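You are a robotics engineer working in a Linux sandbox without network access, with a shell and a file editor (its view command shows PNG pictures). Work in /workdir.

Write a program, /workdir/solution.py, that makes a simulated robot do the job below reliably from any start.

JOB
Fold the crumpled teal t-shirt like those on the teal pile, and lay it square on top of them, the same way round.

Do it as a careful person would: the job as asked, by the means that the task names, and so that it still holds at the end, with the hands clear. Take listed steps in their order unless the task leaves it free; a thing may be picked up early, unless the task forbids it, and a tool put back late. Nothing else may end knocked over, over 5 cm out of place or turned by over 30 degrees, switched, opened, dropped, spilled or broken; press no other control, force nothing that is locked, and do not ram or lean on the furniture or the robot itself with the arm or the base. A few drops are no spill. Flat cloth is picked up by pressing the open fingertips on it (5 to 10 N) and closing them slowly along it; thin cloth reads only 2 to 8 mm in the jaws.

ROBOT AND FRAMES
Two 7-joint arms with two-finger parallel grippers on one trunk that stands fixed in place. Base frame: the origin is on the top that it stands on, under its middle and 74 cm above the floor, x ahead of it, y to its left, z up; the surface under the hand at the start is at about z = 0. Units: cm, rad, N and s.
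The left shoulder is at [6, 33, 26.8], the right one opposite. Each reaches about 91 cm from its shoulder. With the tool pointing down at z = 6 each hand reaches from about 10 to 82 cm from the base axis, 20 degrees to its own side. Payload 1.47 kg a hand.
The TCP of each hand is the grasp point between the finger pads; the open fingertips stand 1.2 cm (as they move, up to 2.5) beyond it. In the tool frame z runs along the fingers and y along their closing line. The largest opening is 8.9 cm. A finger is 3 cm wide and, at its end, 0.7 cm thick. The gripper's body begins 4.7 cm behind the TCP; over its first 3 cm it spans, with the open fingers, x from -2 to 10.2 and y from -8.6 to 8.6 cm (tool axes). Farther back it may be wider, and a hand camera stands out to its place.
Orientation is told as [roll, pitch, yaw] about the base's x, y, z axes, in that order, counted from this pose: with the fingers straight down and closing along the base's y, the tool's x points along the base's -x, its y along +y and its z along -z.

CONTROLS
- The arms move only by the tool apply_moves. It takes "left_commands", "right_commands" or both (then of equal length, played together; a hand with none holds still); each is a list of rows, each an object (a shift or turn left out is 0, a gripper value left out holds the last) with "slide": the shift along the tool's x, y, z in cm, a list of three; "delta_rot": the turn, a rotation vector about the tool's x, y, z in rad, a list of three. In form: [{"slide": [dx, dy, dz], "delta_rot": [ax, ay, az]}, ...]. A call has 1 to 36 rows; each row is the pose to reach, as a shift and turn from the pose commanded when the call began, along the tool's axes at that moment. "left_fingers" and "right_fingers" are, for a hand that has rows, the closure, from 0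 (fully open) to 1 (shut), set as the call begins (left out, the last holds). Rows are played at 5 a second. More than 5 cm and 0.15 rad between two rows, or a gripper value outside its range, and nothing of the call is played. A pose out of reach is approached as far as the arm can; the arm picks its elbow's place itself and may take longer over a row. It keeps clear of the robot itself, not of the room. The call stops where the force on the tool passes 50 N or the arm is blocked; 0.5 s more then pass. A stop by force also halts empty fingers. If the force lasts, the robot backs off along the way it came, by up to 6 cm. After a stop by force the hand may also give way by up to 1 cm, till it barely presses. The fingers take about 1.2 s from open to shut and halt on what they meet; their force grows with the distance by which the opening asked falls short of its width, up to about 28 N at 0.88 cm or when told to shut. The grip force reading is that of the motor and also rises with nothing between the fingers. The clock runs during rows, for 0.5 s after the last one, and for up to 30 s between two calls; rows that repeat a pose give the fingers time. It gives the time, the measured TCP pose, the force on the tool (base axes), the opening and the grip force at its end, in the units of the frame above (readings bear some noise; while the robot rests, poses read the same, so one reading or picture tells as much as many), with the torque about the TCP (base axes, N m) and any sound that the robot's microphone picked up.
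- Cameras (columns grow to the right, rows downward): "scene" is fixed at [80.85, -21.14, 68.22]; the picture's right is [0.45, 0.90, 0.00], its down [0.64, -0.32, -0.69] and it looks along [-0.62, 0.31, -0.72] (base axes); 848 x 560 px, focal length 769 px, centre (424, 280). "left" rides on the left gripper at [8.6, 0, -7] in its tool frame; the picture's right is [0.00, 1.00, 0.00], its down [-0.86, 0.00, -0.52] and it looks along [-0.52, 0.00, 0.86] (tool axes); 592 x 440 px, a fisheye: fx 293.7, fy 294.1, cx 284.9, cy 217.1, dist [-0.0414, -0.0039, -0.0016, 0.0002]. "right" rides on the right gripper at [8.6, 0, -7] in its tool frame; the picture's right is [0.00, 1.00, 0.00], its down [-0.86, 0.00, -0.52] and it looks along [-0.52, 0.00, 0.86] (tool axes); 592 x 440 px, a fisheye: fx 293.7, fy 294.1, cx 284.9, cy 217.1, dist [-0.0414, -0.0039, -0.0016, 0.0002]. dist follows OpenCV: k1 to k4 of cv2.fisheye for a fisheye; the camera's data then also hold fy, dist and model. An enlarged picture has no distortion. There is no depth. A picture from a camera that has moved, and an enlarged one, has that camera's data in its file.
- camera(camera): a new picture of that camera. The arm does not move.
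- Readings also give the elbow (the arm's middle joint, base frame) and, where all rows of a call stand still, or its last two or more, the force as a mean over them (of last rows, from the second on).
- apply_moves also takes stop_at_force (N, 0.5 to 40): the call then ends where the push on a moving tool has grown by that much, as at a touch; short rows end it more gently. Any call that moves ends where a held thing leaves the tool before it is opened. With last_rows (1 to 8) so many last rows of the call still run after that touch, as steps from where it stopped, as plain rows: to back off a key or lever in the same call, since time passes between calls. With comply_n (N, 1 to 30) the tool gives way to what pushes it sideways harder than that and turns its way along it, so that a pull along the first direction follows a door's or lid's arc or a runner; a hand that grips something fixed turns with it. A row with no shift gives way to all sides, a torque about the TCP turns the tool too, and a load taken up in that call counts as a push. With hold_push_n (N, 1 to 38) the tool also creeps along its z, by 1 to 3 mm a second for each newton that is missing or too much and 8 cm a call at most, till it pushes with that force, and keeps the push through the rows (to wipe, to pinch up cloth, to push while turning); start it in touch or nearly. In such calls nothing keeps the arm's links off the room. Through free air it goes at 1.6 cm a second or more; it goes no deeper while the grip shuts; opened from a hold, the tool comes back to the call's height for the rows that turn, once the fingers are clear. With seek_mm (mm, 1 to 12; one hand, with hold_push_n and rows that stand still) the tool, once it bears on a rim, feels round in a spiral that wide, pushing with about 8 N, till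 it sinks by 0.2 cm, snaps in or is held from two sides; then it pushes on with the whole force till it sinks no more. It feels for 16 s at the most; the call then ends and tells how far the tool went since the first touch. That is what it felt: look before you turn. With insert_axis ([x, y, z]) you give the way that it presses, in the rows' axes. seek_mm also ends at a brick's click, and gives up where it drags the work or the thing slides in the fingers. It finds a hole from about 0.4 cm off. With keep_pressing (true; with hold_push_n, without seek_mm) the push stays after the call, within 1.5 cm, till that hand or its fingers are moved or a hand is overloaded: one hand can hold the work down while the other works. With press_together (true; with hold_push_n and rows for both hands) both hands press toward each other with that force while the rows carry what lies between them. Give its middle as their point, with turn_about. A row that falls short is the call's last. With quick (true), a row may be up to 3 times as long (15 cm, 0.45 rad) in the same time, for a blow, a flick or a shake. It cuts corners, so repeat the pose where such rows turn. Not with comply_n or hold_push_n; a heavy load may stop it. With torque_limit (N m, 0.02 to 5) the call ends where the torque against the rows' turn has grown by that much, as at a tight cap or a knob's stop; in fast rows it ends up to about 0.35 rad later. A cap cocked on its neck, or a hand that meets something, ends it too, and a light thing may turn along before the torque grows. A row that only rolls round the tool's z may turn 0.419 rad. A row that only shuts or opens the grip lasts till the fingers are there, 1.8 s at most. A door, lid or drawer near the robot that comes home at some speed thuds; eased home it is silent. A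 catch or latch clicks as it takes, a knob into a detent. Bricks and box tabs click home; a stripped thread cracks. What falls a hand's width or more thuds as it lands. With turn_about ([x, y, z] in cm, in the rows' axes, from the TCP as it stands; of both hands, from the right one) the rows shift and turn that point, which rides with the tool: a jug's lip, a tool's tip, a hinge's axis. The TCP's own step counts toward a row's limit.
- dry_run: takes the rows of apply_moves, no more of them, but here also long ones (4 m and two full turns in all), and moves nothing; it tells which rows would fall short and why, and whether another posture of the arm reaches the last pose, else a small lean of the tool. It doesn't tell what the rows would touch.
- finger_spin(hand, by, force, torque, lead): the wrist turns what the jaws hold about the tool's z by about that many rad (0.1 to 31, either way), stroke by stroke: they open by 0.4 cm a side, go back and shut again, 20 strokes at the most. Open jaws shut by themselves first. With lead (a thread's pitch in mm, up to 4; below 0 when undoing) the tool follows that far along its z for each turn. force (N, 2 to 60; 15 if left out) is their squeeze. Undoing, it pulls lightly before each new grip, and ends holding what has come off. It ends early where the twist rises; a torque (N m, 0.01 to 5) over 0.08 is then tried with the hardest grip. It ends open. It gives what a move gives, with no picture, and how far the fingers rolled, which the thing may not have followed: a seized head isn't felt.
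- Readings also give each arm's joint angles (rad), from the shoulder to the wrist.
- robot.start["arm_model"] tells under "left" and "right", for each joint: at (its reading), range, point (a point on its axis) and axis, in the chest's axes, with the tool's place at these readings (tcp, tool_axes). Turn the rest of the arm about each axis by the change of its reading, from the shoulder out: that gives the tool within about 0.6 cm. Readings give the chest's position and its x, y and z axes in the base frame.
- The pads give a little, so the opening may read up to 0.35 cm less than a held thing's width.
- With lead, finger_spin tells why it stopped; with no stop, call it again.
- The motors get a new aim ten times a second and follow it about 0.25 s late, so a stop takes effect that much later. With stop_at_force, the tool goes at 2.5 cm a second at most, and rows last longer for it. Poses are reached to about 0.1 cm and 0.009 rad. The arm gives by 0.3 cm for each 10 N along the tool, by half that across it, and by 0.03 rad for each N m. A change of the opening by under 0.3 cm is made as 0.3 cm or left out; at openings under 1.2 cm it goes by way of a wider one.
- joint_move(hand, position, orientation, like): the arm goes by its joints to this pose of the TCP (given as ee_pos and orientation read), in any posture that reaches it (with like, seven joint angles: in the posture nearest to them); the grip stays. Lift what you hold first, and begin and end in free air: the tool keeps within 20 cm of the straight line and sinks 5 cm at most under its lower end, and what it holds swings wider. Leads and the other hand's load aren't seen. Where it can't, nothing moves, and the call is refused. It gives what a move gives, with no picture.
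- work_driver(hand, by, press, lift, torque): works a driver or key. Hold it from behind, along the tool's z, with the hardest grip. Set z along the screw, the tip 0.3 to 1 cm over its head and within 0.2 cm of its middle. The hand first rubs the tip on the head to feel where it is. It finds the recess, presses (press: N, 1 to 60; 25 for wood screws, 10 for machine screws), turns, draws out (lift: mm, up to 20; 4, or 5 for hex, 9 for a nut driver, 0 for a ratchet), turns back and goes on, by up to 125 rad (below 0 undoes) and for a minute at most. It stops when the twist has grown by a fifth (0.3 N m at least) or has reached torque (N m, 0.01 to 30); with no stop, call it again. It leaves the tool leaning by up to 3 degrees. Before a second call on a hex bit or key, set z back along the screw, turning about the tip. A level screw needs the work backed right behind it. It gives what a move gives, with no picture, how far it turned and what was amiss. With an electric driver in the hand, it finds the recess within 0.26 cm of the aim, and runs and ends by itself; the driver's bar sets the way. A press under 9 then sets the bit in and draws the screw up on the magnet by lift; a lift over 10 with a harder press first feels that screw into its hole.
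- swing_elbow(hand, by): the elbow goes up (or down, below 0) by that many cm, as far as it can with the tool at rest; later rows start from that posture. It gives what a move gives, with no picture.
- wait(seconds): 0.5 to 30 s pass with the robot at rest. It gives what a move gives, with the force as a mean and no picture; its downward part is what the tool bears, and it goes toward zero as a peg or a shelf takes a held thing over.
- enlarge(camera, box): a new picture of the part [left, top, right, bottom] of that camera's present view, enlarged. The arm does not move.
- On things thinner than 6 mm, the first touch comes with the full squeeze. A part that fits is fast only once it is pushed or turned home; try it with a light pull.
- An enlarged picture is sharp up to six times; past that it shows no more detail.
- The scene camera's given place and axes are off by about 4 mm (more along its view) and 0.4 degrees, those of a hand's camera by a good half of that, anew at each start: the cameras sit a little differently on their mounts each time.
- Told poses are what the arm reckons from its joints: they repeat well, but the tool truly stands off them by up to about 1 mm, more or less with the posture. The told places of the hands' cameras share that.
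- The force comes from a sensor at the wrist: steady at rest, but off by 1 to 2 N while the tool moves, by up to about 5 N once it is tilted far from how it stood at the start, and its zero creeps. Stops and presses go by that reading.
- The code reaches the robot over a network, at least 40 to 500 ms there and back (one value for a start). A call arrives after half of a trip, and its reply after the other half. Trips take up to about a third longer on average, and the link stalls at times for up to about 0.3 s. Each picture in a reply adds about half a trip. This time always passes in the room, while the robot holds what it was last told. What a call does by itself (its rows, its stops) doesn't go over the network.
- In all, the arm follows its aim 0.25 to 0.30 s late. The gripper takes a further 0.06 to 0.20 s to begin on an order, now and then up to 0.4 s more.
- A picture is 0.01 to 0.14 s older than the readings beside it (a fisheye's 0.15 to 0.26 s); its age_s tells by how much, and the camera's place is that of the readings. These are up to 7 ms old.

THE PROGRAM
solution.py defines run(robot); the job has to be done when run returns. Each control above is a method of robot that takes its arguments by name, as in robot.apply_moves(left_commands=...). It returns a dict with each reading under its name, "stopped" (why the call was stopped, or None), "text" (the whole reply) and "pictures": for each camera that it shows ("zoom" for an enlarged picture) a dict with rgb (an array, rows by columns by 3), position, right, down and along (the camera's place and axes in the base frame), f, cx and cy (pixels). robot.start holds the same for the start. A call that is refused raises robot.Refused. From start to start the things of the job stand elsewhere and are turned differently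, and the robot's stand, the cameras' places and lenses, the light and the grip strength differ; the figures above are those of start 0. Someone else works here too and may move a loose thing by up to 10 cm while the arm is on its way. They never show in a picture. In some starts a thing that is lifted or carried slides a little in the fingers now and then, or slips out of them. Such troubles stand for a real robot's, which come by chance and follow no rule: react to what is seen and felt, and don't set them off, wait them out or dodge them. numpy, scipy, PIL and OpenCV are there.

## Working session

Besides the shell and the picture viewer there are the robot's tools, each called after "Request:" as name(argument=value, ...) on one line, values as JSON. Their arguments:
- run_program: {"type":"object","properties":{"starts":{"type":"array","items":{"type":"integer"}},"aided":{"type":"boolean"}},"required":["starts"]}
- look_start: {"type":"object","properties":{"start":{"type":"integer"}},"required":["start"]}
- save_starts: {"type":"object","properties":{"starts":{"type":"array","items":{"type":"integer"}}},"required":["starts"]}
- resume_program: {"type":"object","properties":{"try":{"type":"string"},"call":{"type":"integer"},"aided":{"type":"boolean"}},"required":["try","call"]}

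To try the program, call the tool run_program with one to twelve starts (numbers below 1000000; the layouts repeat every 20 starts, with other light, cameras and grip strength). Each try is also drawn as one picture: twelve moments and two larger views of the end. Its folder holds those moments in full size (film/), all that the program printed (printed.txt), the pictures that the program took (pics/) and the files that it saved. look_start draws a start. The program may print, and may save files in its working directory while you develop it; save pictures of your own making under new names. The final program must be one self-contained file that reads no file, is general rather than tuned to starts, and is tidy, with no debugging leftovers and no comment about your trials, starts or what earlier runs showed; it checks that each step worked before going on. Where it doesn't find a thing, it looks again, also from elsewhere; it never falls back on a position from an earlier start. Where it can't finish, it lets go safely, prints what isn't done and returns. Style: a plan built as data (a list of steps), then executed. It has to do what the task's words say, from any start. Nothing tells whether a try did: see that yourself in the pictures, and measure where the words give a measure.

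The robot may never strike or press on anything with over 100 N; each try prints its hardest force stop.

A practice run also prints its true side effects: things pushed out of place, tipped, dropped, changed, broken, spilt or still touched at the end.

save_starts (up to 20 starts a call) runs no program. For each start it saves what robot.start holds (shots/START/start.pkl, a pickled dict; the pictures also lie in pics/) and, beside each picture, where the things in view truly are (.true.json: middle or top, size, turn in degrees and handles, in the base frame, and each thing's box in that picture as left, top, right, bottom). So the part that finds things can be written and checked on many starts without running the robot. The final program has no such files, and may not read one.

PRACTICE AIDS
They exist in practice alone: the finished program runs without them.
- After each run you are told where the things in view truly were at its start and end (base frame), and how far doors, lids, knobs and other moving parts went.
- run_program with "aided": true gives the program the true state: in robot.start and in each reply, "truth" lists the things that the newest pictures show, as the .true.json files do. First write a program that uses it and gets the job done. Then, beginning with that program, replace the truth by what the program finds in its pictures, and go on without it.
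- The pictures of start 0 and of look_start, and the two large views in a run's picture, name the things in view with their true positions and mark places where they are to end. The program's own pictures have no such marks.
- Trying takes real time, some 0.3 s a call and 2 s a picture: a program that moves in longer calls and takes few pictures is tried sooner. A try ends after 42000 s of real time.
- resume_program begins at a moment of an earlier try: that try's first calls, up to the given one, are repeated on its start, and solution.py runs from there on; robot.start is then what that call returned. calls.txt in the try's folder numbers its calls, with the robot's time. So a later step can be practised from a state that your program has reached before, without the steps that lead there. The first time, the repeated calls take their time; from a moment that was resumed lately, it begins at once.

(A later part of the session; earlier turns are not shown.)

```bash
cd /workdir && cat src/f_job.py
```

```text
# ------------------------------------------------------------------ the job
SEARCH = [((45, 34), (45, -14)), ((65, 35), (60, -10)), ((30, 55), (30, -45)), ((55, 60), (55, -45))]
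P = dict(depth=0.7, out=8.0, far_cuff=16.2, far_hem=15.7, tau=0.3, tau2=0.0, h2=40, off=dict(left=0.0, right=-1.5), flip=3.5, half=11.7, open=6, spin=0.785, stretch=0.7, drag=1.05, stop=26.2, pin=0.9, outside=0.8, drop=27, tilt=0.35, turn=-3, run=9.5, deep=10.2, hem_in=1.0, hem_jaw=3.6, low=1.7, stroke=4.5, scene=False)


class Job:
    """What is known of the pile and the shirt."""

    def __init__(self, robot):
        self.arms = Arms(robot)
        self.pile = self.bench = self.blob = self.flat = None

    def see_pile(self, pile):
        """Measure the pile from two places above it."""
        for _ in range(3):
            frame = Frame(pile.frame.origin, pile.frame.u * np.sign(pile.frame.u[0]))
            pics = [self.arms.look({"left": frame.place(a, 4)}, frame)[0] for a in (-5, 5)]
            top = np.median(relief(pics, frame.origin, 7, 1.5)[1])
            view = TopView(pics, top - 0.5)
            blobs = [blob for blob in view.blobs() if blob.print_area > 20]
            if blobs:
                blob = min(blobs, key=lambda blob: np.linalg.norm(blob.middle - frame.origin))
                pile = Pile.of(blob, top)
                pile.label = view.label(pile.frame.origin, pile.frame.u)
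                if blob.whole:
                    save_pics("pile%03d" % self.arms.robot.n, pics)
                    return pile
        raise Trouble("the pile could not be measured")

    def see_shirt(self, middle, half, z=0.6):
        """Look down on both ends of the shirt; look further afield if it isn't wholly in view."""
        frame, pics = self.bench, []
        for attempt in range(len(SEARCH) + 2):
            pics += self.arms.look({hand: middle + SIDE[hand] * (half + 5 * (attempt % 3)) * frame.v for hand in HANDS}, frame)
            blobs = TopView(pics, z).blobs(self.pile)
            if blobs and blobs[0].whole:
                self.blob = blobs[0]
                save_pics("look%03d" % self.arms.robot.n, pics)
                return self.blob
            middle = blobs[0].middle if blobs else np.mean(SEARCH[attempt % len(SEARCH)], 0)
        raise Trouble("the shirt was not found")

    def see_flat(self, length, z=0.6):
        middle = (self.flat.frame.place(-15, -length / 2) if self.flat else self.bench.place(-2, -length / 2))
        self.flat = Flat(self.see_shirt(middle, max(length / 2 - 10, 10), z), self.bench)
        return self.flat


def survey(job):
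    """Find the pile and the heap, and choose the place beside the pile where the folding is done."""
    pics = []
    for hand in HANDS:
        job.arms.unwind(hand)
    for spots in SEARCH:
        pics += job.arms.look(dict(zip(HANDS, np.array(spots, float))), BASE)
        blobs = sorted(TopView(pics, 2).blobs(), key=lambda blob: -blob.print_area * blob.fill)
        if len(blobs) > 1 and blobs[0].print_area > 40:
            break
    else:
        raise Trouble("the pile and the shirt were not both found")
    pile = job.pile = job.see_pile(Pile.of(blobs[0], 2))
    job.blob = max(blobs[1:], key=lambda blob: blob.area)
    robot = pile.frame.local(BASE.origin)
    job.bench = Frame(pile.frame.place(min(robot[0] + 43.5, pile.length / 2 - 12),
                                       min(robot[1] + 26, -pile.width / 2 - 5.5)), pile.frame.u)
    print("pile", pile, "bench", job.bench)
    return []


def take_cuff(job):
    arms, bench = job.arms, job.bench
    heap = Heap(job.see_shirt(job.blob.middle, 12))
    pics = []
    for a, b in ((5, 0), (0, 2), (-5, 0)):
        spots = {"left": heap.cuff + a * bench.u + b * bench.v}
        arms.hover(spots if pics else {**spots, "right": heap.hem - 30 * bench.v}, bench, 26)
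        pics.append(arms.close_up("left", xyz(heap.cuff, 5), 9))
    if not job.blob.still_in(arms.picture("left")):
        raise Moved("the shirt has been moved")
    crest, uphill, height = sleeve_crest(pics, heap.cuff)
    print("cuff", heap.cuff, crest, height, "hem", heap.hem)
    job.heap = heap
    axes = closing_along("left", unit(uphill + 1.7 * heap.inward))
    return [Pinch({"left": (crest + 0.3 * uphill, axes)}, 4.0, height - P["depth"], deeper=0.5, thickest=0.38, shirt=job.blob),
            Move({"left": [tips_at("left", xyz(crest, height + 6), axes),
                           tips_at("left", xyz(crest - 16 * bench.u + 4 * bench.v, 17.5), axes)]})]


def take_hem(job):
    heap = job.heap
    return [Pinch({"right": (heap.hem, closing_along("right", heap.inward))}, 4.4, 0.3)]


def hang(job):
    arms, bench = job.arms, job.bench
    ends = {"left": bench.place(-6, -9), "right": bench.place(-6, -60)}
    halfway = {"left": xyz(ends["left"], 32), "right": xyz(arms.tips("right")[:2] - 12 * bench.v, 13)}
    return [Move({hand: [tips_at(hand, halfway[hand], arms.pose(hand)[1]),
                         tips_at(hand, xyz(ends[hand], 51.5), bench.axes(hand))] for hand in HANDS}, rest=1),
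            Tauten(0.55)]


def span_of(arms):
    return np.linalg.norm(arms.tips("left") - arms.tips("right"))


def check_hang(job):
    print("span", span_of(job.arms))
    if not 48 < span_of(job.arms) < 62:
        raise Trouble("the shirt does not hang by one side")


def descent(bench, ends, heights, skew, nearest=-np.inf):
    """Ways that roll the hanging shirt out on the table till the hands are at their ends.

    With a skew, the collar's end comes down first and hangs in under its hand.
    """
    way = np.array([np.cos(skew), -np.sin(skew)])
    lag = (ends["right"] - ends["left"]) @ way
    nearest = max(nearest, bench.local(BASE.origin)[0] + 16)
    ways = {}
    for hand in HANDS:
        ways[hand] = []
        for height in heights:
            height += lag * min(1, height / 25) * (hand == "right")
            a, b = ends[hand] - P["drag"] * height * way
            axes = lean(bench.axes(hand), -SIDE[hand] * bench.v, np.clip((height - 35) / 45, 0, 0.7))
            ways[hand].append(tips_at(hand, xyz(bench.place(max(a, nearest), b), height), axes))
    return ways


def lay_out(job):
    """Lay the shirt down away from the robot, and raise the side that the hands hold."""
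    bench, span, out = job.bench, span_of(job.arms) - 1, P["out"]
    job.ends = {"left": np.array([32.3, -10.8]), "right": np.array([32.3 - out, -10.8 - np.sqrt(span ** 2 - out ** 2)])}
    down = descent(bench, job.ends, (60, 50, 38, 25, 12, 2.5), P["tau"])
    return [Move({hand: down[hand][:1] for hand in HANDS}, rest=3),
            Move({hand: down[hand][1:] for hand in HANDS}),
            Move({hand: way[:4] for hand, way in over_far_side(job, 0, 0).items()}, step=3, rest=1)]


def over_far_side(job, collar, tilt):
    """The hands' arcs over the far side's crease, for a collar at this place across the bench."""
    bench, creases = job.bench, {"left": P["far_cuff"] + collar, "right": P["far_hem"]}
    return {hand: arc(hand, bench.place(a, b), bench.place(2 * creases[hand] - a, b), bench.axes(hand), tilt, (2, 2))
            for hand, (a, b) in job.ends.items()}


def fold_far_side(job):
    """See where the collar has come to lie, and lay the raised side over by as much as the pile's width asks."""
    pics = [job.arms.picture("left")]
    save_pics("mid%03d" % job.arms.robot.n, pics)
    view = TopView(pics, 0.6, shut=True)
    a, b = np.moveaxis(job.bench.local(view.xy), 2, 0)
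    view.teal &= (abs(a) < 13) & (b > -15)
    blobs = view.blobs(job.pile)
    collar = neck_of(blobs[0], job.bench) if blobs else None
    print("collar at", collar)
    ways = over_far_side(job, np.clip(0.7 * (collar or 0), -3.5, 2), 0.35)
    return [Move({hand: way[4:] for hand, way in ways.items()}, step=3), Release()]


def take_far_side(job):
    """Pinch both ends of the folded side and hang the shirt by it, so that curls fall out."""
    flat, bench = job.flat, job.bench
    frame = flat.frame
    hem, shoulder = flat.ends(-2)
    places = {"left": frame.place(-1.2, shoulder - 2), "right": frame.place(-1.2, hem + 3)}
    spots = {hand: (place, lean(frame.axes(hand), -frame.u, 0.15)) for hand, place in places.items()}
    job.shoulder = shoulder - 2 - flat.top
    span = np.linalg.norm(places["left"] - places["right"]) - 1.5
    ends = {"left": np.array([13, job.shoulder]), "right": np.array([13, job.shoulder - span])}
    return [Pinch(spots, 4.4, 0.0, thinnest=0.3, inward=-frame.u, shirt=flat.blob), Move(descent(bench, ends, (10, 33, P["h2"]), P["tau2"], -21), rest=4),
            Tauten(0.55, (0.5, 0.5))]


def lay_again(job):
    bench, span = job.bench, span_of(job.arms) - 0.5
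    ends = {"left": np.array([13, job.shoulder]), "right": np.array([13, job.shoulder - span])}
    down = descent(bench, ends, (38, 32, 22, 12), P["tau2"], -21)
    for hand in HANDS:
        down[hand].append(tips_at(hand, xyz(bench.place(*ends[hand]), 1.5), lean(bench.axes(hand), -bench.u, 0.5)))
    return [Move(down), Release()]


def check_folded_side(job):
    job.flat = None
    tell(job.see_flat(66))


def check_laid(job):
    job.flat = None
    flat = job.see_flat(66)
    tell(flat)
    if flat.collar() is None or not 58 < flat.length < 74 or flat.blob.print_area > 10:
        raise Trouble("the shirt does not lie spread out face down")


def tell(flat):
    print("flat", flat.frame, "len %.1f" % flat.length, "collar", flat.collar(), "sides", [np.round(flat.sides(b), 1).tolist() for b in np.arange(-6, flat.end, -9)])


def fold_near_side(job):
    """Pinch the near shoulder and hem corner, and fold that side over so that the collar is in the middle."""
    flat = job.flat
    frame = flat.frame
    collar = flat.collar()
    job.width = np.clip(-2 * collar, job.pile.width - 0.8, job.pile.width + 0.7)
    corner = flat.sides(flat.end + 4)[0]
    places = {"left": (collar - 21, flat.ends(collar - 21)[1] - 2.5), "right": (corner + 1.2, flat.ends(corner + 2)[0] + 2.5)}
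    print("near", places, "width", job.width)
    spots, over = {}, {}
    for hand, (a, b) in places.items():
        spots[hand] = frame.place(a, b), lean(frame.axes(hand), frame.u, 0.1)
        b += SIDE[hand] * P["stretch"]
        over[hand] = arc(hand, frame.place(a, b), frame.place(-2 * (job.width + P["off"][hand]) - a, b), frame.axes(hand), 0.4, (0.8, 1.5), 0.7)
    return [Pinch(spots, 4.4, 0.1, shirt=flat.blob), Move(over, step=2.5), Release()]


def fold_sleeve(job):
    """Turn in what the near sleeve sticks out beyond the side."""
    flat = job.flat
    frame = flat.frame
    side = -job.width
    cuff = flat.sticking_out(side)
    print("cuff", cuff, "side", side)
    if cuff is None:
        return []
    start, end = frame.place(*cuff), frame.place(flat.collar() + P["flip"], flat.top - 17)
    return [Pinch({"left": (start, lean(frame.axes("left"), frame.u, 0.1))}, 4.0, 0.1, shirt=flat.blob),
            Move({"left": arc("left", start, end, frame.axes("left"), 0.4, (1, 2.5), 0.6)}, step=3), Release(("left",))]


def check_strip(job):
    flat = job.see_flat(66)
    tell(flat)


def bring_hem_nearer(job):
    """Make a pleat across the strip if the left hand does not reach its hem; folding the hem up pulls it out again."""
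    flat = job.flat
    frame = flat.frame
    if np.linalg.norm(frame.place(-job.width, flat.end) - SHOULDER["left"][:2]) < 83:
        return []
    spots, over, b = {}, {}, flat.end + 19
    for hand, side in zip(HANDS, flat.sides(b)):
        start = frame.place(side + 1.2 * SIDE[hand], b)
        spots[hand] = start, lean(frame.axes(hand), SIDE[hand] * frame.u, 0.1)
        over[hand] = arc(hand, start, start + 14 * frame.v, frame.axes(hand), 0, (1, 2.5), 0.8)
    return [Move({hand: [tips_at(hand, xyz(place, 20), axes)] for hand, (place, axes) in spots.items()}, 4.4),
            Pinch(spots, 4.4, 0.0, shirt=flat.blob), Move(over, step=3), Release()]


def check_pleat(job):
    if job.arms.tips("left")[2] < 25:
        check_strip(job)


def astride(hand, forward, tilt):
    """Tool axes for holding an edge that lies square to a level direction, leaning that way."""
    return lean(upright(heading(forward) + np.pi / 2 + (0.2 if hand == "right" else 0)), forward, tilt)


def shoulder_places(flat):
    """For each hand, the point on the strip's shoulder seam where it is to be held."""
    centre = np.mean([flat.sides(flat.top - b) for b in (9, 14, 19)])
    across = {hand: centre - SIDE[hand] * P["half"] for hand in HANDS}
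    return {hand: flat.frame.place(a, flat.ends(a)[1]) for hand, a in across.items()}


def fold_up_hem(job):
    """Pinch the strip's hem corners and carry them to just short of its shoulders."""
    flat, arms = job.flat, job.arms
    frame = flat.frame
    job.pile = job.see_pile(job.pile)
    arms.unwind("left", [-0.4, -0.3, -0.2, 2.0, 0.0, 1.4, -2.0])
    arms.unwind("right")
    spots, over = {}, {}
    for (hand, seam), side in zip(shoulder_places(flat).items(), flat.sides(flat.end + 7)):
        inward = unit(SIDE[hand] * frame.u + frame.v)
        start = frame.place(side + 1.3 * SIDE[hand], flat.ends(side + 2 * SIDE[hand])[0] + P["hem_in"])
        end = frame.place(frame.local(seam)[0], flat.top - P["deep"])
        axes = closing_along(hand, inward)
        spots[hand] = start, lean(axes, inward, 0.1)
        over[hand] = arc(hand, start, end, axes, 0.65 if hand == "left" else 0.1, (1, 4), 0.65, SIDE[hand] * P["spin"])[:-1]
        over[hand] += [tips_at(hand, xyz(end, z), astride(hand, frame.v, 0)) for z in (3.5, 1.3)]
    approach = {"left": [tips_at("left", xyz(spots["left"][0] + 35 * frame.v, 22), frame.axes("left"))],
                "right": [tips_at("right", xyz(spots["right"][0], 22), frame.axes("right"))]}
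    return [Move(approach, 4.4), Pinch(spots, P["hem_jaw"], 0.0, shirt=flat.blob), Move(over, step=3.5, rest=1), Peek()]


def holding_shoulders(stations):
    """Both hands' ways through (place between the hands, height, level direction faced, forward lean)."""
    return {hand: [tips_at(hand, xyz(centre + SIDE[hand] * P["half"] * left_of(forward), height), astride(hand, forward, tilt))
                   for centre, height, forward, tilt in stations] for hand in HANDS}


def lift_packet(job):
    """Gather the shoulders in beside the hem, lift the packet, and turn it to hang face forward over the pile."""
    flat, pile = job.flat, job.pile
    u, v = pile.frame.u, flat.frame.v
    seams = shoulder_places(flat)
    pins = {hand: flat.frame.place(flat.frame.local(seam)[0], flat.top - P["deep"]) for hand, seam in seams.items()}
    jaw = min(max((seams[hand] - pins[hand]) @ v for hand in HANDS) + P["outside"], WIDEST)
    middle, above = sum(pins.values()) / 2, pile.frame.place(0, -3)
    print("pins", pins, "seams", seams, "jaw", jaw)
    stations = [(middle - 2 * v, 10, v, 0), (middle - 8 * v, 24, v, 0), (middle - 10 * v + 3 * u, 35, unit(3 * v + u), 0),
                ((middle + above) / 2 + 2 * u, 37, unit(v + 3 * u), 0), (above, 37, u, 0.2)]
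    return [Gather({hand: (pin, astride(hand, v, 0)) for hand, pin in pins.items()}, v, jaw), Peek(), Move(holding_shoulders(stations), rest=3)]


def over_pile(job, path):
    """The hands' ways through (distance short of the pile's fold, height above its top, forward lean)."""
    pile = job.pile
    frame = Frame(pile.frame.place(pile.length / 2, 0), pile.frame.u)
    stations = []
    for short, height, tilt in path:
        while not reaches("right", xyz(frame.place(-short, -P["half"]), pile.top + height), astride("right", frame.u, tilt)):
            short += 0.25
        stations.append((frame.place(-short, 0), pile.top + height, frame.u, tilt))
    return holding_shoulders(stations)


def lay_down_packet(job):
    """Swing the packet's fold out over the pile's far end, and draw it back as it is laid down."""
    u, drop, stop, tilt, low, wide = job.pile.frame.u, P["drop"], P["stop"], P["tilt"], P["low"], P["open"]
    out = over_pile(job, [(P["turn"], drop + 3, 0.4)])
    start = {hand: [(tcp - xyz(P["run"] * u, 0), axes)] for hand, [(tcp, axes)] in out.items()}
    swing = {hand: [(tcp - sink * UP, axes) for sink in (0, 4.5, 9)] for hand, [(tcp, axes)] in out.items()}
    return [Move(start, rest=8), Move(swing, step=4.8), Peek(),
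            Move(over_pile(job, [(stop - 17, 16.5, 0.3), (stop - 10, 11, 0.3), (stop - 4, 6.5, tilt), (stop, 3, tilt)]), step=3), Peek(),
            Release(opening=2, draw=False),
            Move(over_pile(job, [(stop + wide / 2 - 1, low + 0.8, -0.1)]), wide, step=0.7, rest=1), Peek(),
            Move(over_pile(job, [(stop + wide / 2 + P["stroke"], low + 0.3, -0.15), (stop + wide / 2 + P["stroke"] + 1, low + 2, -0.15)]), step=1),
            Move(over_pile(job, [(stop + wide / 2 + P["stroke"], 10, -0.1), (stop, 20, 0)]))]


class Peek:
    def do(self, arms):
        arms.robot.camera(camera="left")
        if P["scene"]: arms.robot.camera(camera="right"); arms.robot.camera(camera="scene")
        truth(arms.robot, "peek")


def check_pile(job):
    job.arms.unwind("right")
    pile = job.see_pile(job.pile)
    print("end", pile)


PLAN = [(survey, None), (take_cuff, None), (take_hem, None), (hang, check_hang), (lay_out, None), (fold_far_side, check_folded_side),
        (take_far_side, None), (lay_again, check_laid), (fold_near_side, check_strip), (fold_sleeve, check_strip), (bring_hem_nearer, check_pleat), (fold_up_hem, None), (lift_packet, None), (lay_down_packet, check_pile)]
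```

```bash
cd /workdir && cat src/d_see.py src/e_read.py src/dev0.py w/v.py w/e.py mk.sh; cat w/fin.py w/lk.py w/pr.py w/lg.py
```

```text
# ------------------------------------------------------------------ pictures
CELL = 0.2                                     # cm per cell of a top view


def project(pic, points):
    """Pixel places of base-frame points; those out of view land far outside."""
    d = np.asarray(points, float) - pic["position"]
    x, y, z = d @ pic["right"], d @ pic["down"], d @ pic["along"]
    if pic.get("model") == "fisheye":
        r = np.hypot(x, y) + 1e-9
        angle = np.arctan2(r, z)
        scale, hidden = angle * np.polyval([*pic["dist"][::-1], 1], angle ** 2) / r, angle > 0.95
    else:
        scale, hidden = 1 / np.maximum(z, 1), z < 1
    u = pic["cx"] + pic["f"] * x * scale
    v = pic["cy"] + pic.get("fy", pic["f"]) * y * scale
    return np.where(hidden, -1e4, u).astype("f4"), np.where(hidden, -1e4, v).astype("f4")


def free_of_hand(pic, shut=False):
    """The part of a hand camera's picture that its own gripper leaves free."""
    v, u = np.indices(pic["rgb"].shape[:2])
    across, down = abs(u - pic["cx"]) / pic["f"], (v - pic["cy"]) / pic["f"]
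    finger = (across < 0.2) & (down > 0.05) if shut else (across > 0.28) & (down > 0.1 + np.maximum(across - 0.55, 0) * 1.7)
    return ~finger & (down < 0.52)


def cells(low, high, size):
    return np.dstack(np.meshgrid(np.arange(low[0], high[0], size), np.arange(low[1], high[1], size), indexing="ij"))


def at_height(xy, z):
    return np.concatenate([xy, np.full_like(xy[..., :1], z)], -1)


def colours(rgb):
    """Where a picture is teal, where it has the print's yellow, and its brightness."""
    r, g, b = np.moveaxis(np.log(cv2.GaussianBlur(rgb.astype("f4"), (0, 0), 0.7) + 6), 2, 0)
    return (g - r > 0.38) & (b - r > 0.22), np.minimum(r, g) - b > 0.7, g


class TopView:
    """Pictures laid on a level plane, each place taken from the camera most nearly above it."""
    LOW, HIGH = np.array([-20.0, -85.0]), np.array([115.0, 90.0])

    def __init__(self, pics, z, shut=False):
        self.xy = cells(self.LOW, self.HIGH, CELL)
        slant = np.full(self.xy.shape[:2], np.inf)
        self.rgb = np.zeros(slant.shape + (3,), "u1")
        for pic in pics:
            u, v = project(pic, at_height(self.xy, z))
            off = np.linalg.norm(self.xy - pic["position"][:2], axis=2) / (pic["position"][2] - z)
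            better = (cv2.remap(free_of_hand(pic, shut).astype("u1"), u, v, cv2.INTER_NEAREST) > 0) & (off < slant)
            slant[better] = off[better]
            self.rgb[better] = cv2.remap(pic["rgb"], u, v, cv2.INTER_CUBIC, borderMode=cv2.BORDER_REPLICATE)[better]
        self.seen = np.isfinite(slant)
        self.teal, self.yellow, _ = colours(self.rgb)

    def blobs(self, pile=None):
        """The teal things in view, largest first, leaving out the pile if it is given."""
        teal = self.teal & ~pile.covers(self.xy, 2.5) if pile else self.teal
        near_teal = cv2.morphologyEx(teal.astype("u1"), cv2.MORPH_CLOSE, disc(4)) > 0
        cloth = teal | (near_teal & cv2.dilate(self.yellow.astype("u1"), disc(0.8)).astype(bool))
        cloth = cv2.morphologyEx(cloth.astype("u1"), cv2.MORPH_OPEN, disc(0.2))
        cloth = cv2.morphologyEx(cloth, cv2.MORPH_CLOSE, disc(0.6))
        contours, _ = cv2.findContours(cloth, cv2.RETR_EXTERNAL, cv2.CHAIN_APPROX_NONE)
        found = [Blob(self, contour) for contour in contours if cv2.contourArea(contour) * CELL ** 2 > 120]
        return sorted(found, key=lambda blob: -blob.area)

    def label(self, near, forward):
        """The frame of the oblong print near a place, with u across it."""
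        yellow = self.yellow & (np.linalg.norm(self.xy - near, axis=2) < 15)
        points = self.xy[cv2.morphologyEx(yellow.astype("u1"), cv2.MORPH_CLOSE, disc(1)) > 0]
        if len(points) * CELL ** 2 < 20:
            raise Trouble("the print does not show")
        across = np.linalg.eigh(np.cov(points.T))[1][:, 0]
        return Frame(points.mean(0), across * np.sign(across @ forward))


def disc(radius):
    return cv2.getStructuringElement(cv2.MORPH_ELLIPSE, (2 * round(radius / CELL) + 1,) * 2)


class Blob:
    """One teal thing in a top view."""

    def __init__(self, view, contour):
        self.contour = contour
        self.mask = cv2.drawContours(np.zeros(view.seen.shape, "u1"), [contour], 0, 1, cv2.FILLED)
        self.outline = view.LOW + contour[:, 0, ::-1] * CELL
        self.points = view.xy[self.mask > 0]
        self.core = view.xy[cv2.erode(self.mask, disc(1.8)) > 0]
        self.print = view.xy[(self.mask > 0) & view.yellow]
        self.middle = self.points.mean(0)
        self.area = len(self.points) * CELL ** 2
        self.print_area = len(self.print) * CELL ** 2
        self.whole = view.seen[cv2.dilate(self.mask, disc(0.6)) > 0].all()
        self.box = cv2.boxPoints(cv2.minAreaRect(self.outline.astype("f4"))).astype(float)
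        self.fill = self.area / np.prod(np.linalg.norm(self.box[1:3] - self.box[:2], axis=1))

    def still_in(self, pic):
        """Whether a new picture shows no bare table where this lay."""
        teal, yellow, bright = colours(pic["rgb"])
        if not teal.any():
            return False
        bare = ~teal & ~yellow & (bright > np.median(bright[teal]))
        bare = cv2.erode(bare.astype("u1"), np.ones((5, 5))) & free_of_hand(pic)
        u, v = project(pic, at_height(self.core, 0.5))
        close = np.linalg.norm(self.core - pic["position"][:2], axis=1) < 22
        return CELL ** 2 * (close & (map_coordinates(bare, [v, u], order=0) > 0)).sum() < 15

    def notches(self):
        """The outline's bays, deepest first, as (depth, shore from rim to rim)."""
        hull = np.sort(cv2.convexHull(self.contour, returnPoints=False)[:, 0])
        bays = []
        for i, j in zip(hull, np.roll(hull, -1)):
            shore = np.roll(self.outline, -i, 0)[:(j - i) % len(self.outline) + 1]
            if np.linalg.norm(shore[-1] - shore[0]) > 1:
                depth = abs((shore - shore[0]) @ left_of(unit(shore[-1] - shore[0])))
                bays.append((depth.max(), shore))
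        return sorted(bays, key=lambda bay: -bay[0])


def relief(pics, middle, half, blur):
    """Heights around a place from the parallax between pictures: (places, heights)."""
    size, levels = 0.125, np.arange(-1, 13, 0.2)
    xy = cells(middle - half, middle + half, size)

    def smooth(image, cm):
        return cv2.GaussianBlur(image, (0, 0), cm / size)

    greys = [cv2.GaussianBlur(np.log(pic["rgb"].astype("f4").sum(2) + 20), (0, 0), 1) for pic in pics]
    match = []
    for z in levels:
        laid = [cv2.remap(grey, *project(pic, at_height(xy, z)), cv2.INTER_LINEAR) for pic, grey in zip(pics, greys)]
        laid = [image - smooth(image, 0.5) for image in laid]
        laid = [image / np.sqrt(smooth(image ** 2, 0.5) + 1e-5) for image in laid]
        match.append(smooth(sum(a * b for i, a in enumerate(laid) for b in laid[:i]), blur))
    return xy, cv2.medianBlur(levels[np.argmax(match, 0)].astype("f4"), 5)


# ------------------------------------------------------------------ shapes
@dataclass
class Pile:
    frame: Frame                               # at its middle; u runs from the collar to the fold
    length: float
    width: float
    top: float
    label: Frame = None                        # the print on top

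    @classmethod
    def of(cls, blob, top):
        short, long = sorted(np.diff(blob.box[:3], axis=0), key=np.linalg.norm)
        middle = blob.box.mean(0)
        u = unit(long) * np.copysign(1, (blob.middle - middle) @ long)      # the collar's end is the emptier one
        return cls(Frame(middle, u), np.linalg.norm(long), np.linalg.norm(short), top)

    def covers(self, xy, margin):
        return (abs(self.frame.local(xy)) < np.array([self.length, self.width]) / 2 + margin).all(-1)


class Heap:
    """The crumpled shirt: its axis from the collar's end, the hem corner, and roughly the cuff."""

    def __init__(self, blob):
        depth, shore = blob.notches()[0]
        if depth < 2.5 or not blob.print_area:
            raise Trouble("no hem corner shows on the heap")
        axis = np.linalg.eigh(np.cov(blob.points.T))[1][:, 1]
        self.axis = axis * np.sign((blob.middle - blob.print.mean(0)) @ axis)
        if shore[0] @ self.axis > shore[-1] @ self.axis:
            shore = shore[::-1]
        across = left_of(self.axis)
        self.inward = across * np.sign((blob.middle - shore[-1]) @ across)
        tongue = shore[np.linalg.norm(shore - shore[-1], axis=1) < 6]
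        tip = tongue[np.argmax(tongue @ (-self.axis - 0.7 * self.inward))]
        self.hem = tip + 0.7 * self.axis
        self.cuff = self.hem - 0.9 * self.axis + 10.6 * self.inward


def sleeve_crest(pics, near):
    """The steep edge of the sleeve that lies on the heap: (place, uphill direction, height)."""
    xy, heights = relief(pics, near, 6, 0.35)
    size = xy[1, 0, 0] - xy[0, 0, 0]
    slope = np.dstack(np.gradient(cv2.GaussianBlur(heights, (0, 0), 0.5 / size)))
    uphill = unit(slope[np.linalg.norm(xy - near, axis=2) < 2.5].mean(0))
    steps = np.arange(-3, 4, 0.1)
    band = near + steps[:, None, None] * uphill + np.linspace(-1.5, 1.5, 7)[:, None] * left_of(uphill)
    profile = np.median(map_coordinates(heights, np.moveaxis((band - xy[0, 0]) / size, 2, 0), order=1), 1)
    rise = profile[10:] - profile[:-10]
    foot = np.argmax(rise[:-10])
    if rise[foot] < 1:
        raise Trouble("no sleeve shows on the heap")
    return near + steps[foot + 5] * uphill, uphill, profile[foot:foot + 20].max()


class Flat:
    """The edges of the spread or folded shirt, in a frame that runs along its far side."""

    def __init__(self, blob, bench):
        self.blob = blob
        self.set_frame(bench)
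        along = np.arange(self.end + 4, self.top - 7)
        if len(along) < 8:
            raise Trouble("the shirt is bunched up")
        slope, offset = np.polyfit(along, [self.sides(b)[1] for b in along], 1)
        self.set_frame(Frame(bench.place(offset + slope * self.top, self.top), unit(bench.u - slope * bench.v)))
        self.length = self.top - self.end

    def set_frame(self, frame):
        self.frame, self.points = frame, frame.local(self.blob.points)
        self.end, self.top = np.percentile(self.points[:, 1], 1), self.points[:, 1].max()

    def sides(self, b):
        across = self.points[abs(self.points[:, 1] - b) < 0.5, 0]
        return across.min(), across.max()

    def ends(self, a):
        along = self.points[abs(self.points[:, 0] - a) < 0.5, 1]
        return along.min(), along.max()

    def sticking_out(self, side):
        """A place to pinch what sticks out beyond the near side in the collar's half, or None."""
        out = self.points[(self.points[:, 0] < side - 1.2) & (self.points[:, 1] > self.top - 33)]
        if len(out) * CELL ** 2 < 3:
            return None
        tip = out[:, 0].min()
        return np.array([tip + 0.8, np.median(out[out[:, 0] < tip + 2.5, 1])])

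    def collar(self):
        return neck_of(self.blob, self.frame)


def neck_of(blob, frame):
    """Where across a frame the dip of the neck lies, or None."""
    top = frame.local(blob.outline)[:, 1].max()
    for depth, shore in blob.notches():
        rims = frame.local(shore[[0, -1]])
        if depth > 1 and rims[:, 1].min() > top - 4 and 10 < np.ptp(rims[:, 0]) < 20:
            return rims[:, 0].mean()
    return None


# ---- development harness
import os, re, time, builtins, json
START = int((re.findall(r"start(\d+)", os.getcwd()) or [0])[0])
_log = open("log.txt", "a")
def print(*a, **k):
    builtins.print(*a, file=_log); _log.flush()
class Spy:
    def __init__(s, r): s.r = r; s.start = r.start; s.Refused = r.Refused; s.t0 = time.time(); s.n = 0; s.truth = {}; s.note(r.start)
    def note(s, l):
        for t in l.get("truth") or []: s.truth.setdefault(t["name"], {}); s.truth[t["name"]][t["centre"][2] > 2.5 if "folded" in t["name"] else 0] = t
    def __getattr__(s, name):
        def call(**k):
            l = getattr(s.r, name)(**k); s.n += 1; s.note(l)
            if name in ("apply_moves", "joint_move", "wait", "swing_elbow"):
                extra = [x for x in l["text"].split("\n") if not x.startswith(("t:", "left_", "right_", "chest", "left joints", "right joints"))]
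                f = lambda v, n=1: ",".join(f"{x:.{n}f}" for x in v)
                print(f"#{s.n} t={l['t']:.0f} {name[:5]}", " | ".join(
                    f"{f(l[h+'_ee_pos'])} o{f(l[h+'_orientation'],2)} F{f(l[h+'_ft_force'])} w{l[h+'_gripper_width']} g{l[h+'_grip_force']:.0f} j{f(l[h+'_joint angles'])} e{f(l[h+'_elbow'],0)}" for h in HANDS), *[e[:260] for e in extra])
            return l
        return call
def truth(robot, tag=""):
    t = robot.truth.get("teal t-shirt", {}).get(0); p = robot.truth.get("folded teal t-shirt", {}).get(True)
    if t: print("   TRUTH", tag, t["own_corners"], "neck", t["neck"], "open", t["lies_open"], "top", t["top_z"], "pile", p and (p["centre"], p["yaw"]), "box", t["corners"], t["centre"])
def save_pics(name, pics):
    import pickle; pickle.dump(pics, open(name + ".pkl", "wb"))
def vary():
    P["scene"] = True
def resume(job):
    del PLAN[:-3]
    job.width = 28; job.see_flat(66)
LAY = {1: (42, 35), 4: (47, 50), 7: (47, 35), 8: (42, 50), 16: (42, 50), 19: (42, 50), 11: (42, 45), 12: (37, 45), 18: (47, 50)}
def run(robot):
    np.set_printoptions(precision=2, suppress=True, legacy="1.25")
    robot = Spy(robot); job = Job(robot); vary()
    plan = PLAN[0][0]
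    try:
        if robot.start["t"] > 1:
            c = np.array(LAY.get(START % 20, (47, 45)), float)
            job.pile = Pile(Frame(c, BASE.u), 35, 27.8, 3.8); job.bench = Frame(np.array([43.5, min(c[1] - 19.4, 32)]), BASE.u)
            resume(job)
        for plan, check in PLAN:
            for attempt in range(3):
                try:
                    print("==", plan.__name__); job.arms.run(plan(job)); break
                except Moved as e:
                    print("MOVED", e); job.arms.run([Release()])
            robot.camera(camera="scene")
            if check: check(job)
            truth(robot)
    except Trouble as e:
        print("TROUBLE", e); builtins.print("TROUBLE", plan.__name__, e); robot.camera(camera="scene")
cd /workdir; cat src/[a-z]_*.py src/dev0.py w/v.py w/e.py > solution.py; python3 -m pyflakes solution.py 2>/dev/null; python3 -c "import ast;ast.parse(open('solution.py').read())"
"""fin.py runs...: final pile, ortho-rectified by its own relief, pile box (true centre) and +-2.5 box; prints edges"""
exec(open('/workdir/w/base.py').read())
from vis import load
import re
ims=[]
for r in sys.argv[1:]:
    log=open(f'{r}/log.txt').read()
    if '\nend ' not in log: print(r,'no end'); continue
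    ps=pickle.load(open(sorted(glob.glob(f'{r}/pile*.pkl'))[-1],'rb')) if glob.glob(f'{r}/pile*.pkl') else [load(f) for f in sorted(glob.glob(f'{r}/pics/*_left.png'))[-2:]]
    t=re.findall(r'TRUTH.* neck (\[.*?\]) open \S+ top (\S+) pile \((\[.*?\]), (\S+)\)',log)
    if t: neck,top,c,yaw=map(eval,t[-1]); c=np.array(c[:2]); a=np.radians(yaw-90)
    else:
        m=re.findall(r'\npile .*?origin=array\((\[.*?\])\), u=array\((\[.*?\])\)','\n'+log)[0]; c,u=np.array(eval(m[0])),eval(m[1]); a=heading(u); neck=None; top=0
    F=Frame(c,np.array([np.cos(a),np.sin(a)]))
    g=cells((-23,-19),(23,19),0.125); xy=c+g[...,:1]*F.u+g[...,1:]*F.v
    hxy,h=relief(ps,c,24,0.8)
    H=map_coordinates(h,np.moveaxis((xy-hxy[0,0])/0.125,2,0),order=0,mode='nearest')
    Z=np.interp(g[...,0],[-17,-10,0,17],[4.6,5.5,5.8,6.0])
    w=np.clip((g[...,0]+3)/6,0,1)[...,None]
    L=[cv2.remap(p['rgb'],*project(p,np.dstack([xy,Z])),cv2.INTER_CUBIC) for p in ps]
    im=np.where(g[...,:1]<0,L[0],L[-1]); teal,yel,_=colours(im)
    m=cv2.morphologyEx((teal|yel).astype('u1'),cv2.MORPH_CLOSE,np.ones((7,7)))>0; m=cv2.morphologyEx(m.astype('u1'),cv2.MORPH_OPEN,np.ones((3,3)))>0
    p=g[m]; lo,hi=p.min(0),p.max(0); core=cv2.erode(m.astype('u1'),np.ones((49,49)))>0
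    print(r[5:],'u %.1f..%.1f (%.1f) v %.1f..%.1f (%.1f) fill %.2f'%(lo[0],hi[0],hi[0]-lo[0],lo[1],hi[1],hi[1]-lo[1],m.sum()*0.125**2/np.prod(hi-lo)),'h',np.percentile(H[core],[10,50,90]).round(1),'top',top,'neck',neck and F.local(np.array(neck[:2])).round(1))
    im=np.ascontiguousarray(np.clip(im*(np.array([65,145,130])/np.median(im[teal],0)),0,255).astype('u1')[...,::-1])
    for e,col in ((0,(255,255,255)),(2.5,(0,0,255))):
        cv2.rectangle(im,(int((19-14-e)*8),int((23-17.2-e)*8)),(int((19+14+e)*8),int((23+17.8+e)*8)),col,1)
    cv2.putText(im,r[5:],(4,14),0,0.5,(0,0,255),1); ims.append(im)
mont(ims,'/workdir/w/o.jpg',6,368)
"""lk.py K[,K] runs...: top view of the K-th saved look"""
exec(open('/workdir/w/base.py').read())
from vis import grid
ims=[]; lo,hi=(8,-58),(70,32)
for r in sys.argv[2:]:
    fs=sorted(glob.glob(f'{r}/look*.pkl'))
    for k in sys.argv[1].split(','):
        try: ps=pickle.load(open(fs[int(k)],'rb'))
        except IndexError: continue
        for p in ps:
            tl=colours(p['rgb'])[0]
            if tl.sum()>500: p['rgb']=np.clip(p['rgb']*(np.array([65,145,130])/np.median(p['rgb'][tl],0)),0,255).astype('u1')
        c=Canvas(TopView(ps,0.6),lo,hi); c.im=grid(c.im,(lo[0],hi[0]),(lo[1],hi[1]),5); c.text(os.path.basename(r)+' '+k,30); ims.append(c.im)
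mont(ims,'/workdir/w/o.jpg',(6 if len(ims)>12 else 4) if len(ims)>4 else 2,(215 if len(ims)>12 else 280) if len(ims)>4 else 450)
exec(open('/workdir/w/base.py').read())
ims=[]
for r in sys.argv[1:]:
    fs=sorted(glob.glob(f'{r}/pile*.pkl'))
    for f in (fs[0],fs[-1]):
        ps=pickle.load(open(f,'rb')); c=np.array([47,45.])
        xy,h=relief(ps,c,24,0.5)
        im=cv2.applyColorMap(np.clip(h*28,0,255).astype('u1'),cv2.COLORMAP_TURBO)
        for k in (-18.6,18.6): cv2.line(im,(0,int((24+k)*8)),(384,int((24+k)*8)),(255,255,255),1)
        for k in (-14.3,14.3): cv2.line(im,(int((24+k)*8),0),(int((24+k)*8),384),(255,255,255),1)
        ims.append(im)
        print(f, [p['position'].round(1) for p in ps]); print(' along',np.median(h[::8,128:256],1).round(1)[4:46].tolist()); print(' across',np.median(h[200:280,::8],0).round(1)[6:43].tolist())
mont(ims,'/workdir/w/o.jpg',4,384)
import sys,re
for l in open(sys.argv[1]+'/log.txt'):
    l=re.sub(r' j[-\d.,]+ e[-\d,]+','',l.rstrip()) if len(sys.argv)<3 else l.rstrip()
    print(l.replace(' apply','').replace('Frame(origin=array','').replace('array','')[:210])
```

```bash
cd /workdir && ls runs | tail -30; tail -40 runs/038_start123/log.txt | cut -c1-300; nproc
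```

```text
031_start100
031_start101
031_start102
031_start103
031_start104
031_start106
031_start107
031_start108
031_start111
031_start112
031_start118
031_start119
032_start5
033_start17
034_start0
035_start120
035_start121
035_start122
035_start123
035_start124
035_start126
035_start127
035_start128
035_start129
035_start131
035_start132
035_start138
036_start123
037_start123
038_start123
#1 t=132 apply 41.5,21.3,38.0 o0.01,0.34,1.57 F-0.9,0.6,0.1 w8.88 g0 j0.7,-0.5,-0.4,2.1,0.1,1.4,-1.3 e1,40,55 | 41.5,-36.1,38.0 o0.01,0.35,-1.57 F0.0,-0.1,-0.1 w8.83 g0 j0.2,-0.4,-0.4,2.0,0.2,1.6,-1.8 e0,-36,56
== fold_up_hem
#4 t=135 apply 42.1,54.8,37.9 o0.00,0.35,1.57 F-0.5,0.5,0.0 w8.88 g0 j0.7,0.0,-1.4,1.6,0.3,1.8,-2.3 e10,36,56 | 41.5,-36.1,38.0 o0.00,0.35,-1.57 F-0.2,0.1,-0.2 w8.83 g0 j0.2,-0.4,-0.4,2.0,0.2,1.6,-1.8 e0,-36,56
#6 t=137 joint 42.1,54.7,32.0 o-0.00,-0.00,1.57 F-0.6,0.4,0.0 w8.88 g0 j0.4,-0.3,-0.8,2.0,-0.2,1.4,-1.9 e3,38,56 | 41.5,-36.1,38.0 o0.00,0.35,-1.57 F-0.3,0.0,-0.3 w8.83 g0 j0.2,-0.4,-0.4,2.0,0.2,1.6,-1.8 e0,-36,56
#7 t=138 apply 52.0,54.7,37.9 o0.00,0.35,1.57 F-0.6,0.5,0.0 w8.88 g0 j0.1,0.4,-1.0,1.2,0.6,1.9,-2.3 e22,36,52 | 41.5,-36.1,38.0 o0.00,0.35,-1.57 F-0.2,0.1,-0.2 w8.83 g0 j0.2,-0.4,-0.4,2.0,0.2,1.6,-1.8 e0,-36,56
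#9 t=141 joint 52.1,54.7,31.9 o-0.00,0.00,1.57 F-0.6,0.4,0.3 w8.88 g0 j-0.4,0.1,-0.0,1.7,0.0,1.4,-2.0 e13,36,55 | 41.5,-36.1,38.0 o0.00,0.35,-1.57 F-0.2,0.2,0.0 w8.83 g0 j0.2,-0.4,-0.4,2.0,0.2,1.6,-1.8 e0,-36,56
#10 t=142 joint 52.0,54.7,32.0 o-0.00,0.00,1.58 F-0.5,0.6,0.3 w8.88 g0 j-0.4,0.1,-0.0,1.7,0.0,1.4,-2.0 e13,36,55 | 41.5,-36.2,32.0 o0.00,0.00,-1.57 F-0.1,-0.3,0.2 w8.83 g0 j0.2,-0.4,-0.2,2.2,-0.1,1.4,-1.6 e-1,-36,56
#11 t=146 apply 30.6,-6.7,24.5 o0.00,0.00,1.55 F-0.8,0.5,0.1 w4.43 g0 j0.0,-0.0,1.0,2.0,0.0,1.1,-0.6 e8,29,56 | 56.9,-40.2,24.5 o-0.01,-0.00,-1.57 F0.0,0.1,0.0 w4.4 g0 j0.2,0.1,-0.3,1.8,0.0,1.2,-1.7 e15,-33,55
#12 t=149 apply 29.8,-41.1,7.8 o-0.11,0.48,2.35 F-0.3,0.6,0.8 w3.65 g0 j1.1,1.1,0.4,0.9,-0.9,0.9,1.0 e16,6,36 | 57.1,-40.4,7.6 o-0.10,0.00,-2.37 F-0.1,0.0,-0.2 w3.59 g0 j0.1,0.4,-0.3,2.0,0.3,0.9,-1.1 e23,-32,51
#15 t=152 apply 29.6,-41.2,3.0 o-0.10,0.48,2.35 F-0.1,0.8,2.3 w3.65 g0 j1.2,1.2,0.4,0.9,-0.9,0.8,1.0 e16,6,33 | 57.0,-40.4,2.8 o-0.10,0.01,-2.37 F0.2,0.3,2.1 w3.65 g0 j0.1,0.5,-0.3,2.0,0.3,0.8,-1.2 e25,-32,50
#16 t=154 apply 29.7,-41.2,3.0 o-0.10,0.48,2.34 F-0.5,0.4,4.4 w0.19 g28 j1.2,1.2,0.4,0.9,-0.9,0.8,1.0 e16,6,33 | 57.0,-40.3,2.9 o-0.10,0.00,-2.37 F-1.8,1.4,6.6 w0.35 g28 j0.2,0.5,-0.3,2.0,0.3,0.8,-1.2 e25,-32,50
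#17 t=161 apply 31.9,15.3,3.6 o-0.00,0.00,3.14 F-0.3,0.6,1.4 w0.19 g28 j-0.5,-0.2,1.1,2.8,0.4,0.4,0.3 e6,27,56 | 55.6,14.9,3.7 o-0.01,-0.00,-2.95 F-0.5,-0.1,4.2 w0.35 g28 j0.8,1.0,-0.1,1.1,0.1,1.1,0.5 e25,-13,38
   TRUTH peek [[51.4, 14.5, 3.2], [35.1, 15.6, 2.3], [45.9, 9.3, 1.9], [39.7, 12.9, 0.8]] neck [42.2, 23.3, 0.2] open 0.3 top 4.9 pile ([47.0, 45.0, 2.9], 91.0) box [[28.9, 21.8, 0.9], [30.2, -11.2, 2.6], [58.3, -9.3, 2.5], [57.8, 20.8, 1.9]] [43.7, 4.8, 1.2]
   TRUTH  [[51.4, 14.5, 3.2], [35.1, 15.6, 2.3], [45.9, 9.3, 1.9], [39.7, 12.9, 0.8]] neck [42.2, 23.3, 0.2] open 0.3 top 4.9 pile ([47.0, 45.0, 2.9], 91.0) box [[28.9, 21.8, 0.9], [30.2, -11.2, 2.6], [58.3, -9.3, 2.5], [57.8, 20.8, 1.9]] [43.7, 4.8, 1.2]
== lift_packet
pins {'left': array([32.27, 15.19]), 'right': array([55.67, 14.95])} seams {'left': array([32.36, 23.4 ]), 'right': array([55.75, 22.6 ])} jaw 8.9
#22 t=164 apply 32.3,19.6,2.4 o0.00,-0.00,3.13 F0.0,0.5,0.4 w8.88 g0 j-0.5,-0.2,1.0,2.9,0.4,0.4,0.2 e6,28,56 | 55.5,19.3,2.3 o0.01,0.10,-2.95 F0.1,-0.8,2.5 w8.88 g0 j0.9,1.1,-0.2,0.9,0.1,1.0,0.6 e24,-11,35
#23 t=165 apply 32.4,19.8,1.7 o0.10,0.01,3.13 F0.0,0.3,2.1 w8.88 g0 j-0.4,-0.1,0.9,2.9,0.6,0.3,-0.0 e8,29,56 | 55.6,19.5,1.9 o0.10,0.18,-2.95 F-1.0,-0.7,3.2 w8.88 g0 j1.0,1.1,-0.2,0.9,0.0,1.0,0.7 e23,-10,34
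#24 t=168 apply 32.4,15.9,3.1 o0.10,0.00,3.13 F0.9,1.2,5.6 w0.73 g23 j-0.4,-0.1,1.0,2.8,0.5,0.4,0.1 e7,29,56 | 55.2,15.6,3.4 o0.10,0.18,-2.95 F-0.2,-0.2,5.8 w0.76 g26 j1.0,1.0,-0.3,1.2,0.1,0.9,0.6 e22,-11,40
#25 t=169 apply 32.4,15.9,3.1 o0.10,0.00,3.13 F0.9,1.1,5.6 w0.73 g23 j-0.4,-0.1,1.0,2.8,0.5,0.4,0.1 e7,29,56 | 55.2,15.6,3.4 o0.10,0.18,-2.95 F-0.3,0.1,5.5 w0.76 g26 j1.0,1.0,-0.3,1.2,0.1,0.9,0.6 e22,-11,40
   TRUTH peek [[53.3, 14.7, 4.3], [35.3, 14.7, 2.2], [46.2, 8.5, 1.9], [39.9, 12.2, 0.8]] neck [42.3, 17.1, 1.9] open 0.25 top 4.8 pile ([47.0, 45.0, 2.9], 91.0) box [[29.7, 16.1, 0.1], [30.3, -11.7, 2.4], [58.3, -10.1, 2.4], [59.3, 15.7, 1.1]] [44.0, 4.0, 1.2]
#29 t=175 apply 46.8,53.4,39.3 o-0.20,-0.00,1.58 F-0.6,-0.7,-0.6 w0.65 g22 j-0.3,-0.2,-0.2,1.8,0.1,1.3,-2.1 e5,33,56 | 46.6,29.2,38.6 o-0.51,-0.27,1.80 F-0.2,1.0,-0.9 w0.73 g25 j1.3,0.6,-0.5,1.0,0.1,1.0,2.4 e14,-13,47
   TRUTH  [[44.9, 31.4, 40.1], [44.9, 49.8, 35.3], [44.8, 39.7, 25.9], [46.9, 45.1, 30.5]] neck [48.1, 42.6, 38.7] open 0.07 top 40.1 pile ([47.0, 45.0, 2.9], 91.0) box [[42.8, 56.3, 9.9], [47.3, 27.0, 35.6], [51.0, 28.4, 11.1], [47.7, 56.1, 36.4]] [46.9, 42.0, 24.1]
== lay_down_packet
#31 t=180 apply 57.5,56.3,35.5 o-0.40,0.00,1.57 F-0.7,-1.8,0.2 w0.65 g21 j-0.3,0.0,-0.2,1.8,0.2,1.0,-2.2 e11,36,56 | 56.3,31.8,33.3 o-1.54,-0.57,2.08 F-0.3,2.0,-0.2 w0.73 g25 j1.7,1.3,-1.3,1.4,0.4,-0.3,3.0 e8,-4,33
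#32 t=181 apply 67.0,56.4,26.8 o-0.40,0.00,1.57 F-0.4,-1.6,0.9 w0.65 g21 j-0.3,0.3,-0.1,1.6,0.3,0.8,-2.1 e20,38,53 | 65.7,31.9,24.5 o-1.54,-0.57,2.09 F0.1,2.5,0.1 w0.73 g25 j1.3,1.7,-1.5,0.8,0.8,-0.1,2.9 e19,-7,24
   TRUTH peek [[63.7, 33.8, 25.5], [65.5, 52.9, 22.2], [65.9, 43.6, 12.1], [68.3, 46.7, 17.7]] neck [67.4, 45.2, 26.2] open 0.1 top 27.4 pile ([47.0, 45.0, 2.9], 91.0) box [[66.8, 58.1, 26.3], [66.6, 30.4, 23.3], [75.6, 30.5, 1.1], [73.6, 58.4, -2.3]] [69.2, 44.7, 11.9]
#36 t=186 apply 38.3,56.4,8.4 o-0.35,-0.00,1.58 F0.3,0.1,0.9 w0.65 g21 j-0.3,-0.1,-0.3,2.7,0.7,0.3,-2.8 e8,35,56 | 38.4,32.9,8.7 o-0.36,0.05,1.76 F0.7,0.7,2.5 w0.68 g24 j1.6,1.2,-0.8,0.9,0.4,1.1,2.4 e10,-5,35
   TRUTH peek [[37.0, 35.7, 9.1], [38.5, 51.8, 5.1], [49.6, 43.6, 4.4], [45.2, 46.7, 4.9]] neck [39.6, 46.0, 7.8] open 0.25 top 9.2 pile ([46.6, 45.0, 2.9], 91.0) box [[38.1, 58.1, 8.1], [39.5, 29.9, 7.3], [64.8, 29.8, 5.5], [65.6, 59.2, 3.9]] [51.1, 44.6, 5.3]
#40 t=188 apply 38.3,56.3,8.4 o-0.35,-0.00,1.58 F-0.1,0.6,0.1 w1.97 g0 j-0.3,-0.1,-0.3,2.7,0.7,0.3,-2.8 e8,35,56 | 38.4,32.9,8.5 o-0.35,0.06,1.76 F-0.1,-0.1,0.2 w2.0 g0 j1.6,1.2,-0.8,1.0,0.4,1.1,2.4 e10,-5,35
#41 t=189 apply 37.5,56.4,8.2 o0.10,0.00,1.57 F0.1,0.3,0.3 w5.97 g0 j-0.4,0.0,-0.2,2.4,-0.1,0.7,-2.1 e12,37,56 | 37.3,32.6,8.2 o-0.01,-0.17,1.78 F-0.2,0.0,0.1 w5.99 g0 j1.4,1.1,-0.6,1.0,0.7,1.1,2.2 e14,-6,37
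   TRUTH peek [[34.5, 35.7, 4.7], [38.4, 51.8, 4.8], [49.7, 43.6, 4.4], [45.1, 46.6, 4.9]] neck [33.4, 45.9, 4.2] open 0.28 top 8.5 pile ([46.6, 45.0, 2.9], 91.0) box [[35.2, 57.5, 5.5], [37.0, 30.4, 8.0], [64.8, 29.7, 5.4], [65.6, 59.2, 3.8]] [51.0, 44.6, 5.2]
#45 t=192 apply 31.0,56.4,9.3 o0.15,-0.00,1.57 F-0.2,0.2,0.1 w5.97 g0 j-0.4,-0.1,-0.3,2.6,-0.2,0.8,-2.1 e7,35,57 | 30.9,32.7,9.3 o0.09,-0.11,1.77 F0.2,-0.2,-0.4 w5.99 g0 j1.4,1.0,-0.5,1.0,0.6,1.2,2.3 e13,-6,38
#46 t=195 apply 39.2,56.4,25.8 o0.00,0.01,1.57 F-0.5,0.6,0.5 w5.97 g0 j-0.4,-0.2,-0.2,2.2,-0.1,1.2,-2.1 e4,34,56 | 38.9,32.4,25.6 o-0.17,-0.22,1.79 F0.0,-0.1,-0.1 w5.99 g0 j1.4,0.9,-0.7,0.9,0.6,1.2,2.3 e13,-9,43
#48 t=199 joint 39.2,56.4,25.8 o0.00,0.01,1.57 F-0.4,0.6,0.5 w5.97 g0 j-0.4,-0.2,-0.2,2.2,-0.1,1.2,-2.1 e4,34,56 | 30.8,16.1,32.0 o-0.00,0.00,-1.57 F-0.1,0.2,-0.1 w5.99 g0 j1.1,0.3,-0.0,1.5,0.0,1.4,-0.5 e12,-22,54
#49 t=201 apply 42.6,54.4,38.0 o0.00,0.34,1.57 F-0.5,0.2,0.2 w8.88 g0 j-0.4,-0.0,-0.3,1.6,0.3,1.8,-2.2 e10,36,56 | 30.8,16.1,32.0 o-0.00,0.00,-1.57 F0.2,0.0,0.1 w5.99 g0 j1.1,0.3,-0.0,1.5,0.0,1.4,-0.5 e12,-22,54
#51 t=202 apply 52.6,54.3,37.9 o0.00,0.35,1.57 F-0.7,0.5,0.2 w8.88 g0 j-0.4,0.3,-0.3,1.2,0.4,1.8,-2.2 e19,40,53 | 30.8,16.1,32.0 o-0.00,0.00,-1.57 F0.0,0.0,-0.1 w5.99 g0 j1.1,0.3,-0.0,1.5,0.0,1.4,-0.5 e12,-22,54
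end Pile(frame=Frame(origin=array([48.04, 44.73]), u=array([ 1.  , -0.02])), length=35.97761660239284, width=29.580936298345655, top=6.0, label=Frame(origin=array([47.48, 45.48]), u=array([1.  , 0.03])))
   TRUTH  [[34.3, 35.8, 4.3], [38.2, 51.7, 4.9], [49.6, 43.6, 4.4], [45.0, 46.6, 4.9]] neck [33.0, 45.8, 4.1] open 0.29 top 8.6 pile ([46.6, 45.0, 2.9], 91.0) box [[33.0, 58.1, 5.7], [33.9, 30.9, 4.3], [64.5, 29.9, 6.1], [65.5, 59.2, 4.3]] [50.3, 44.6, 5.1]
2
```

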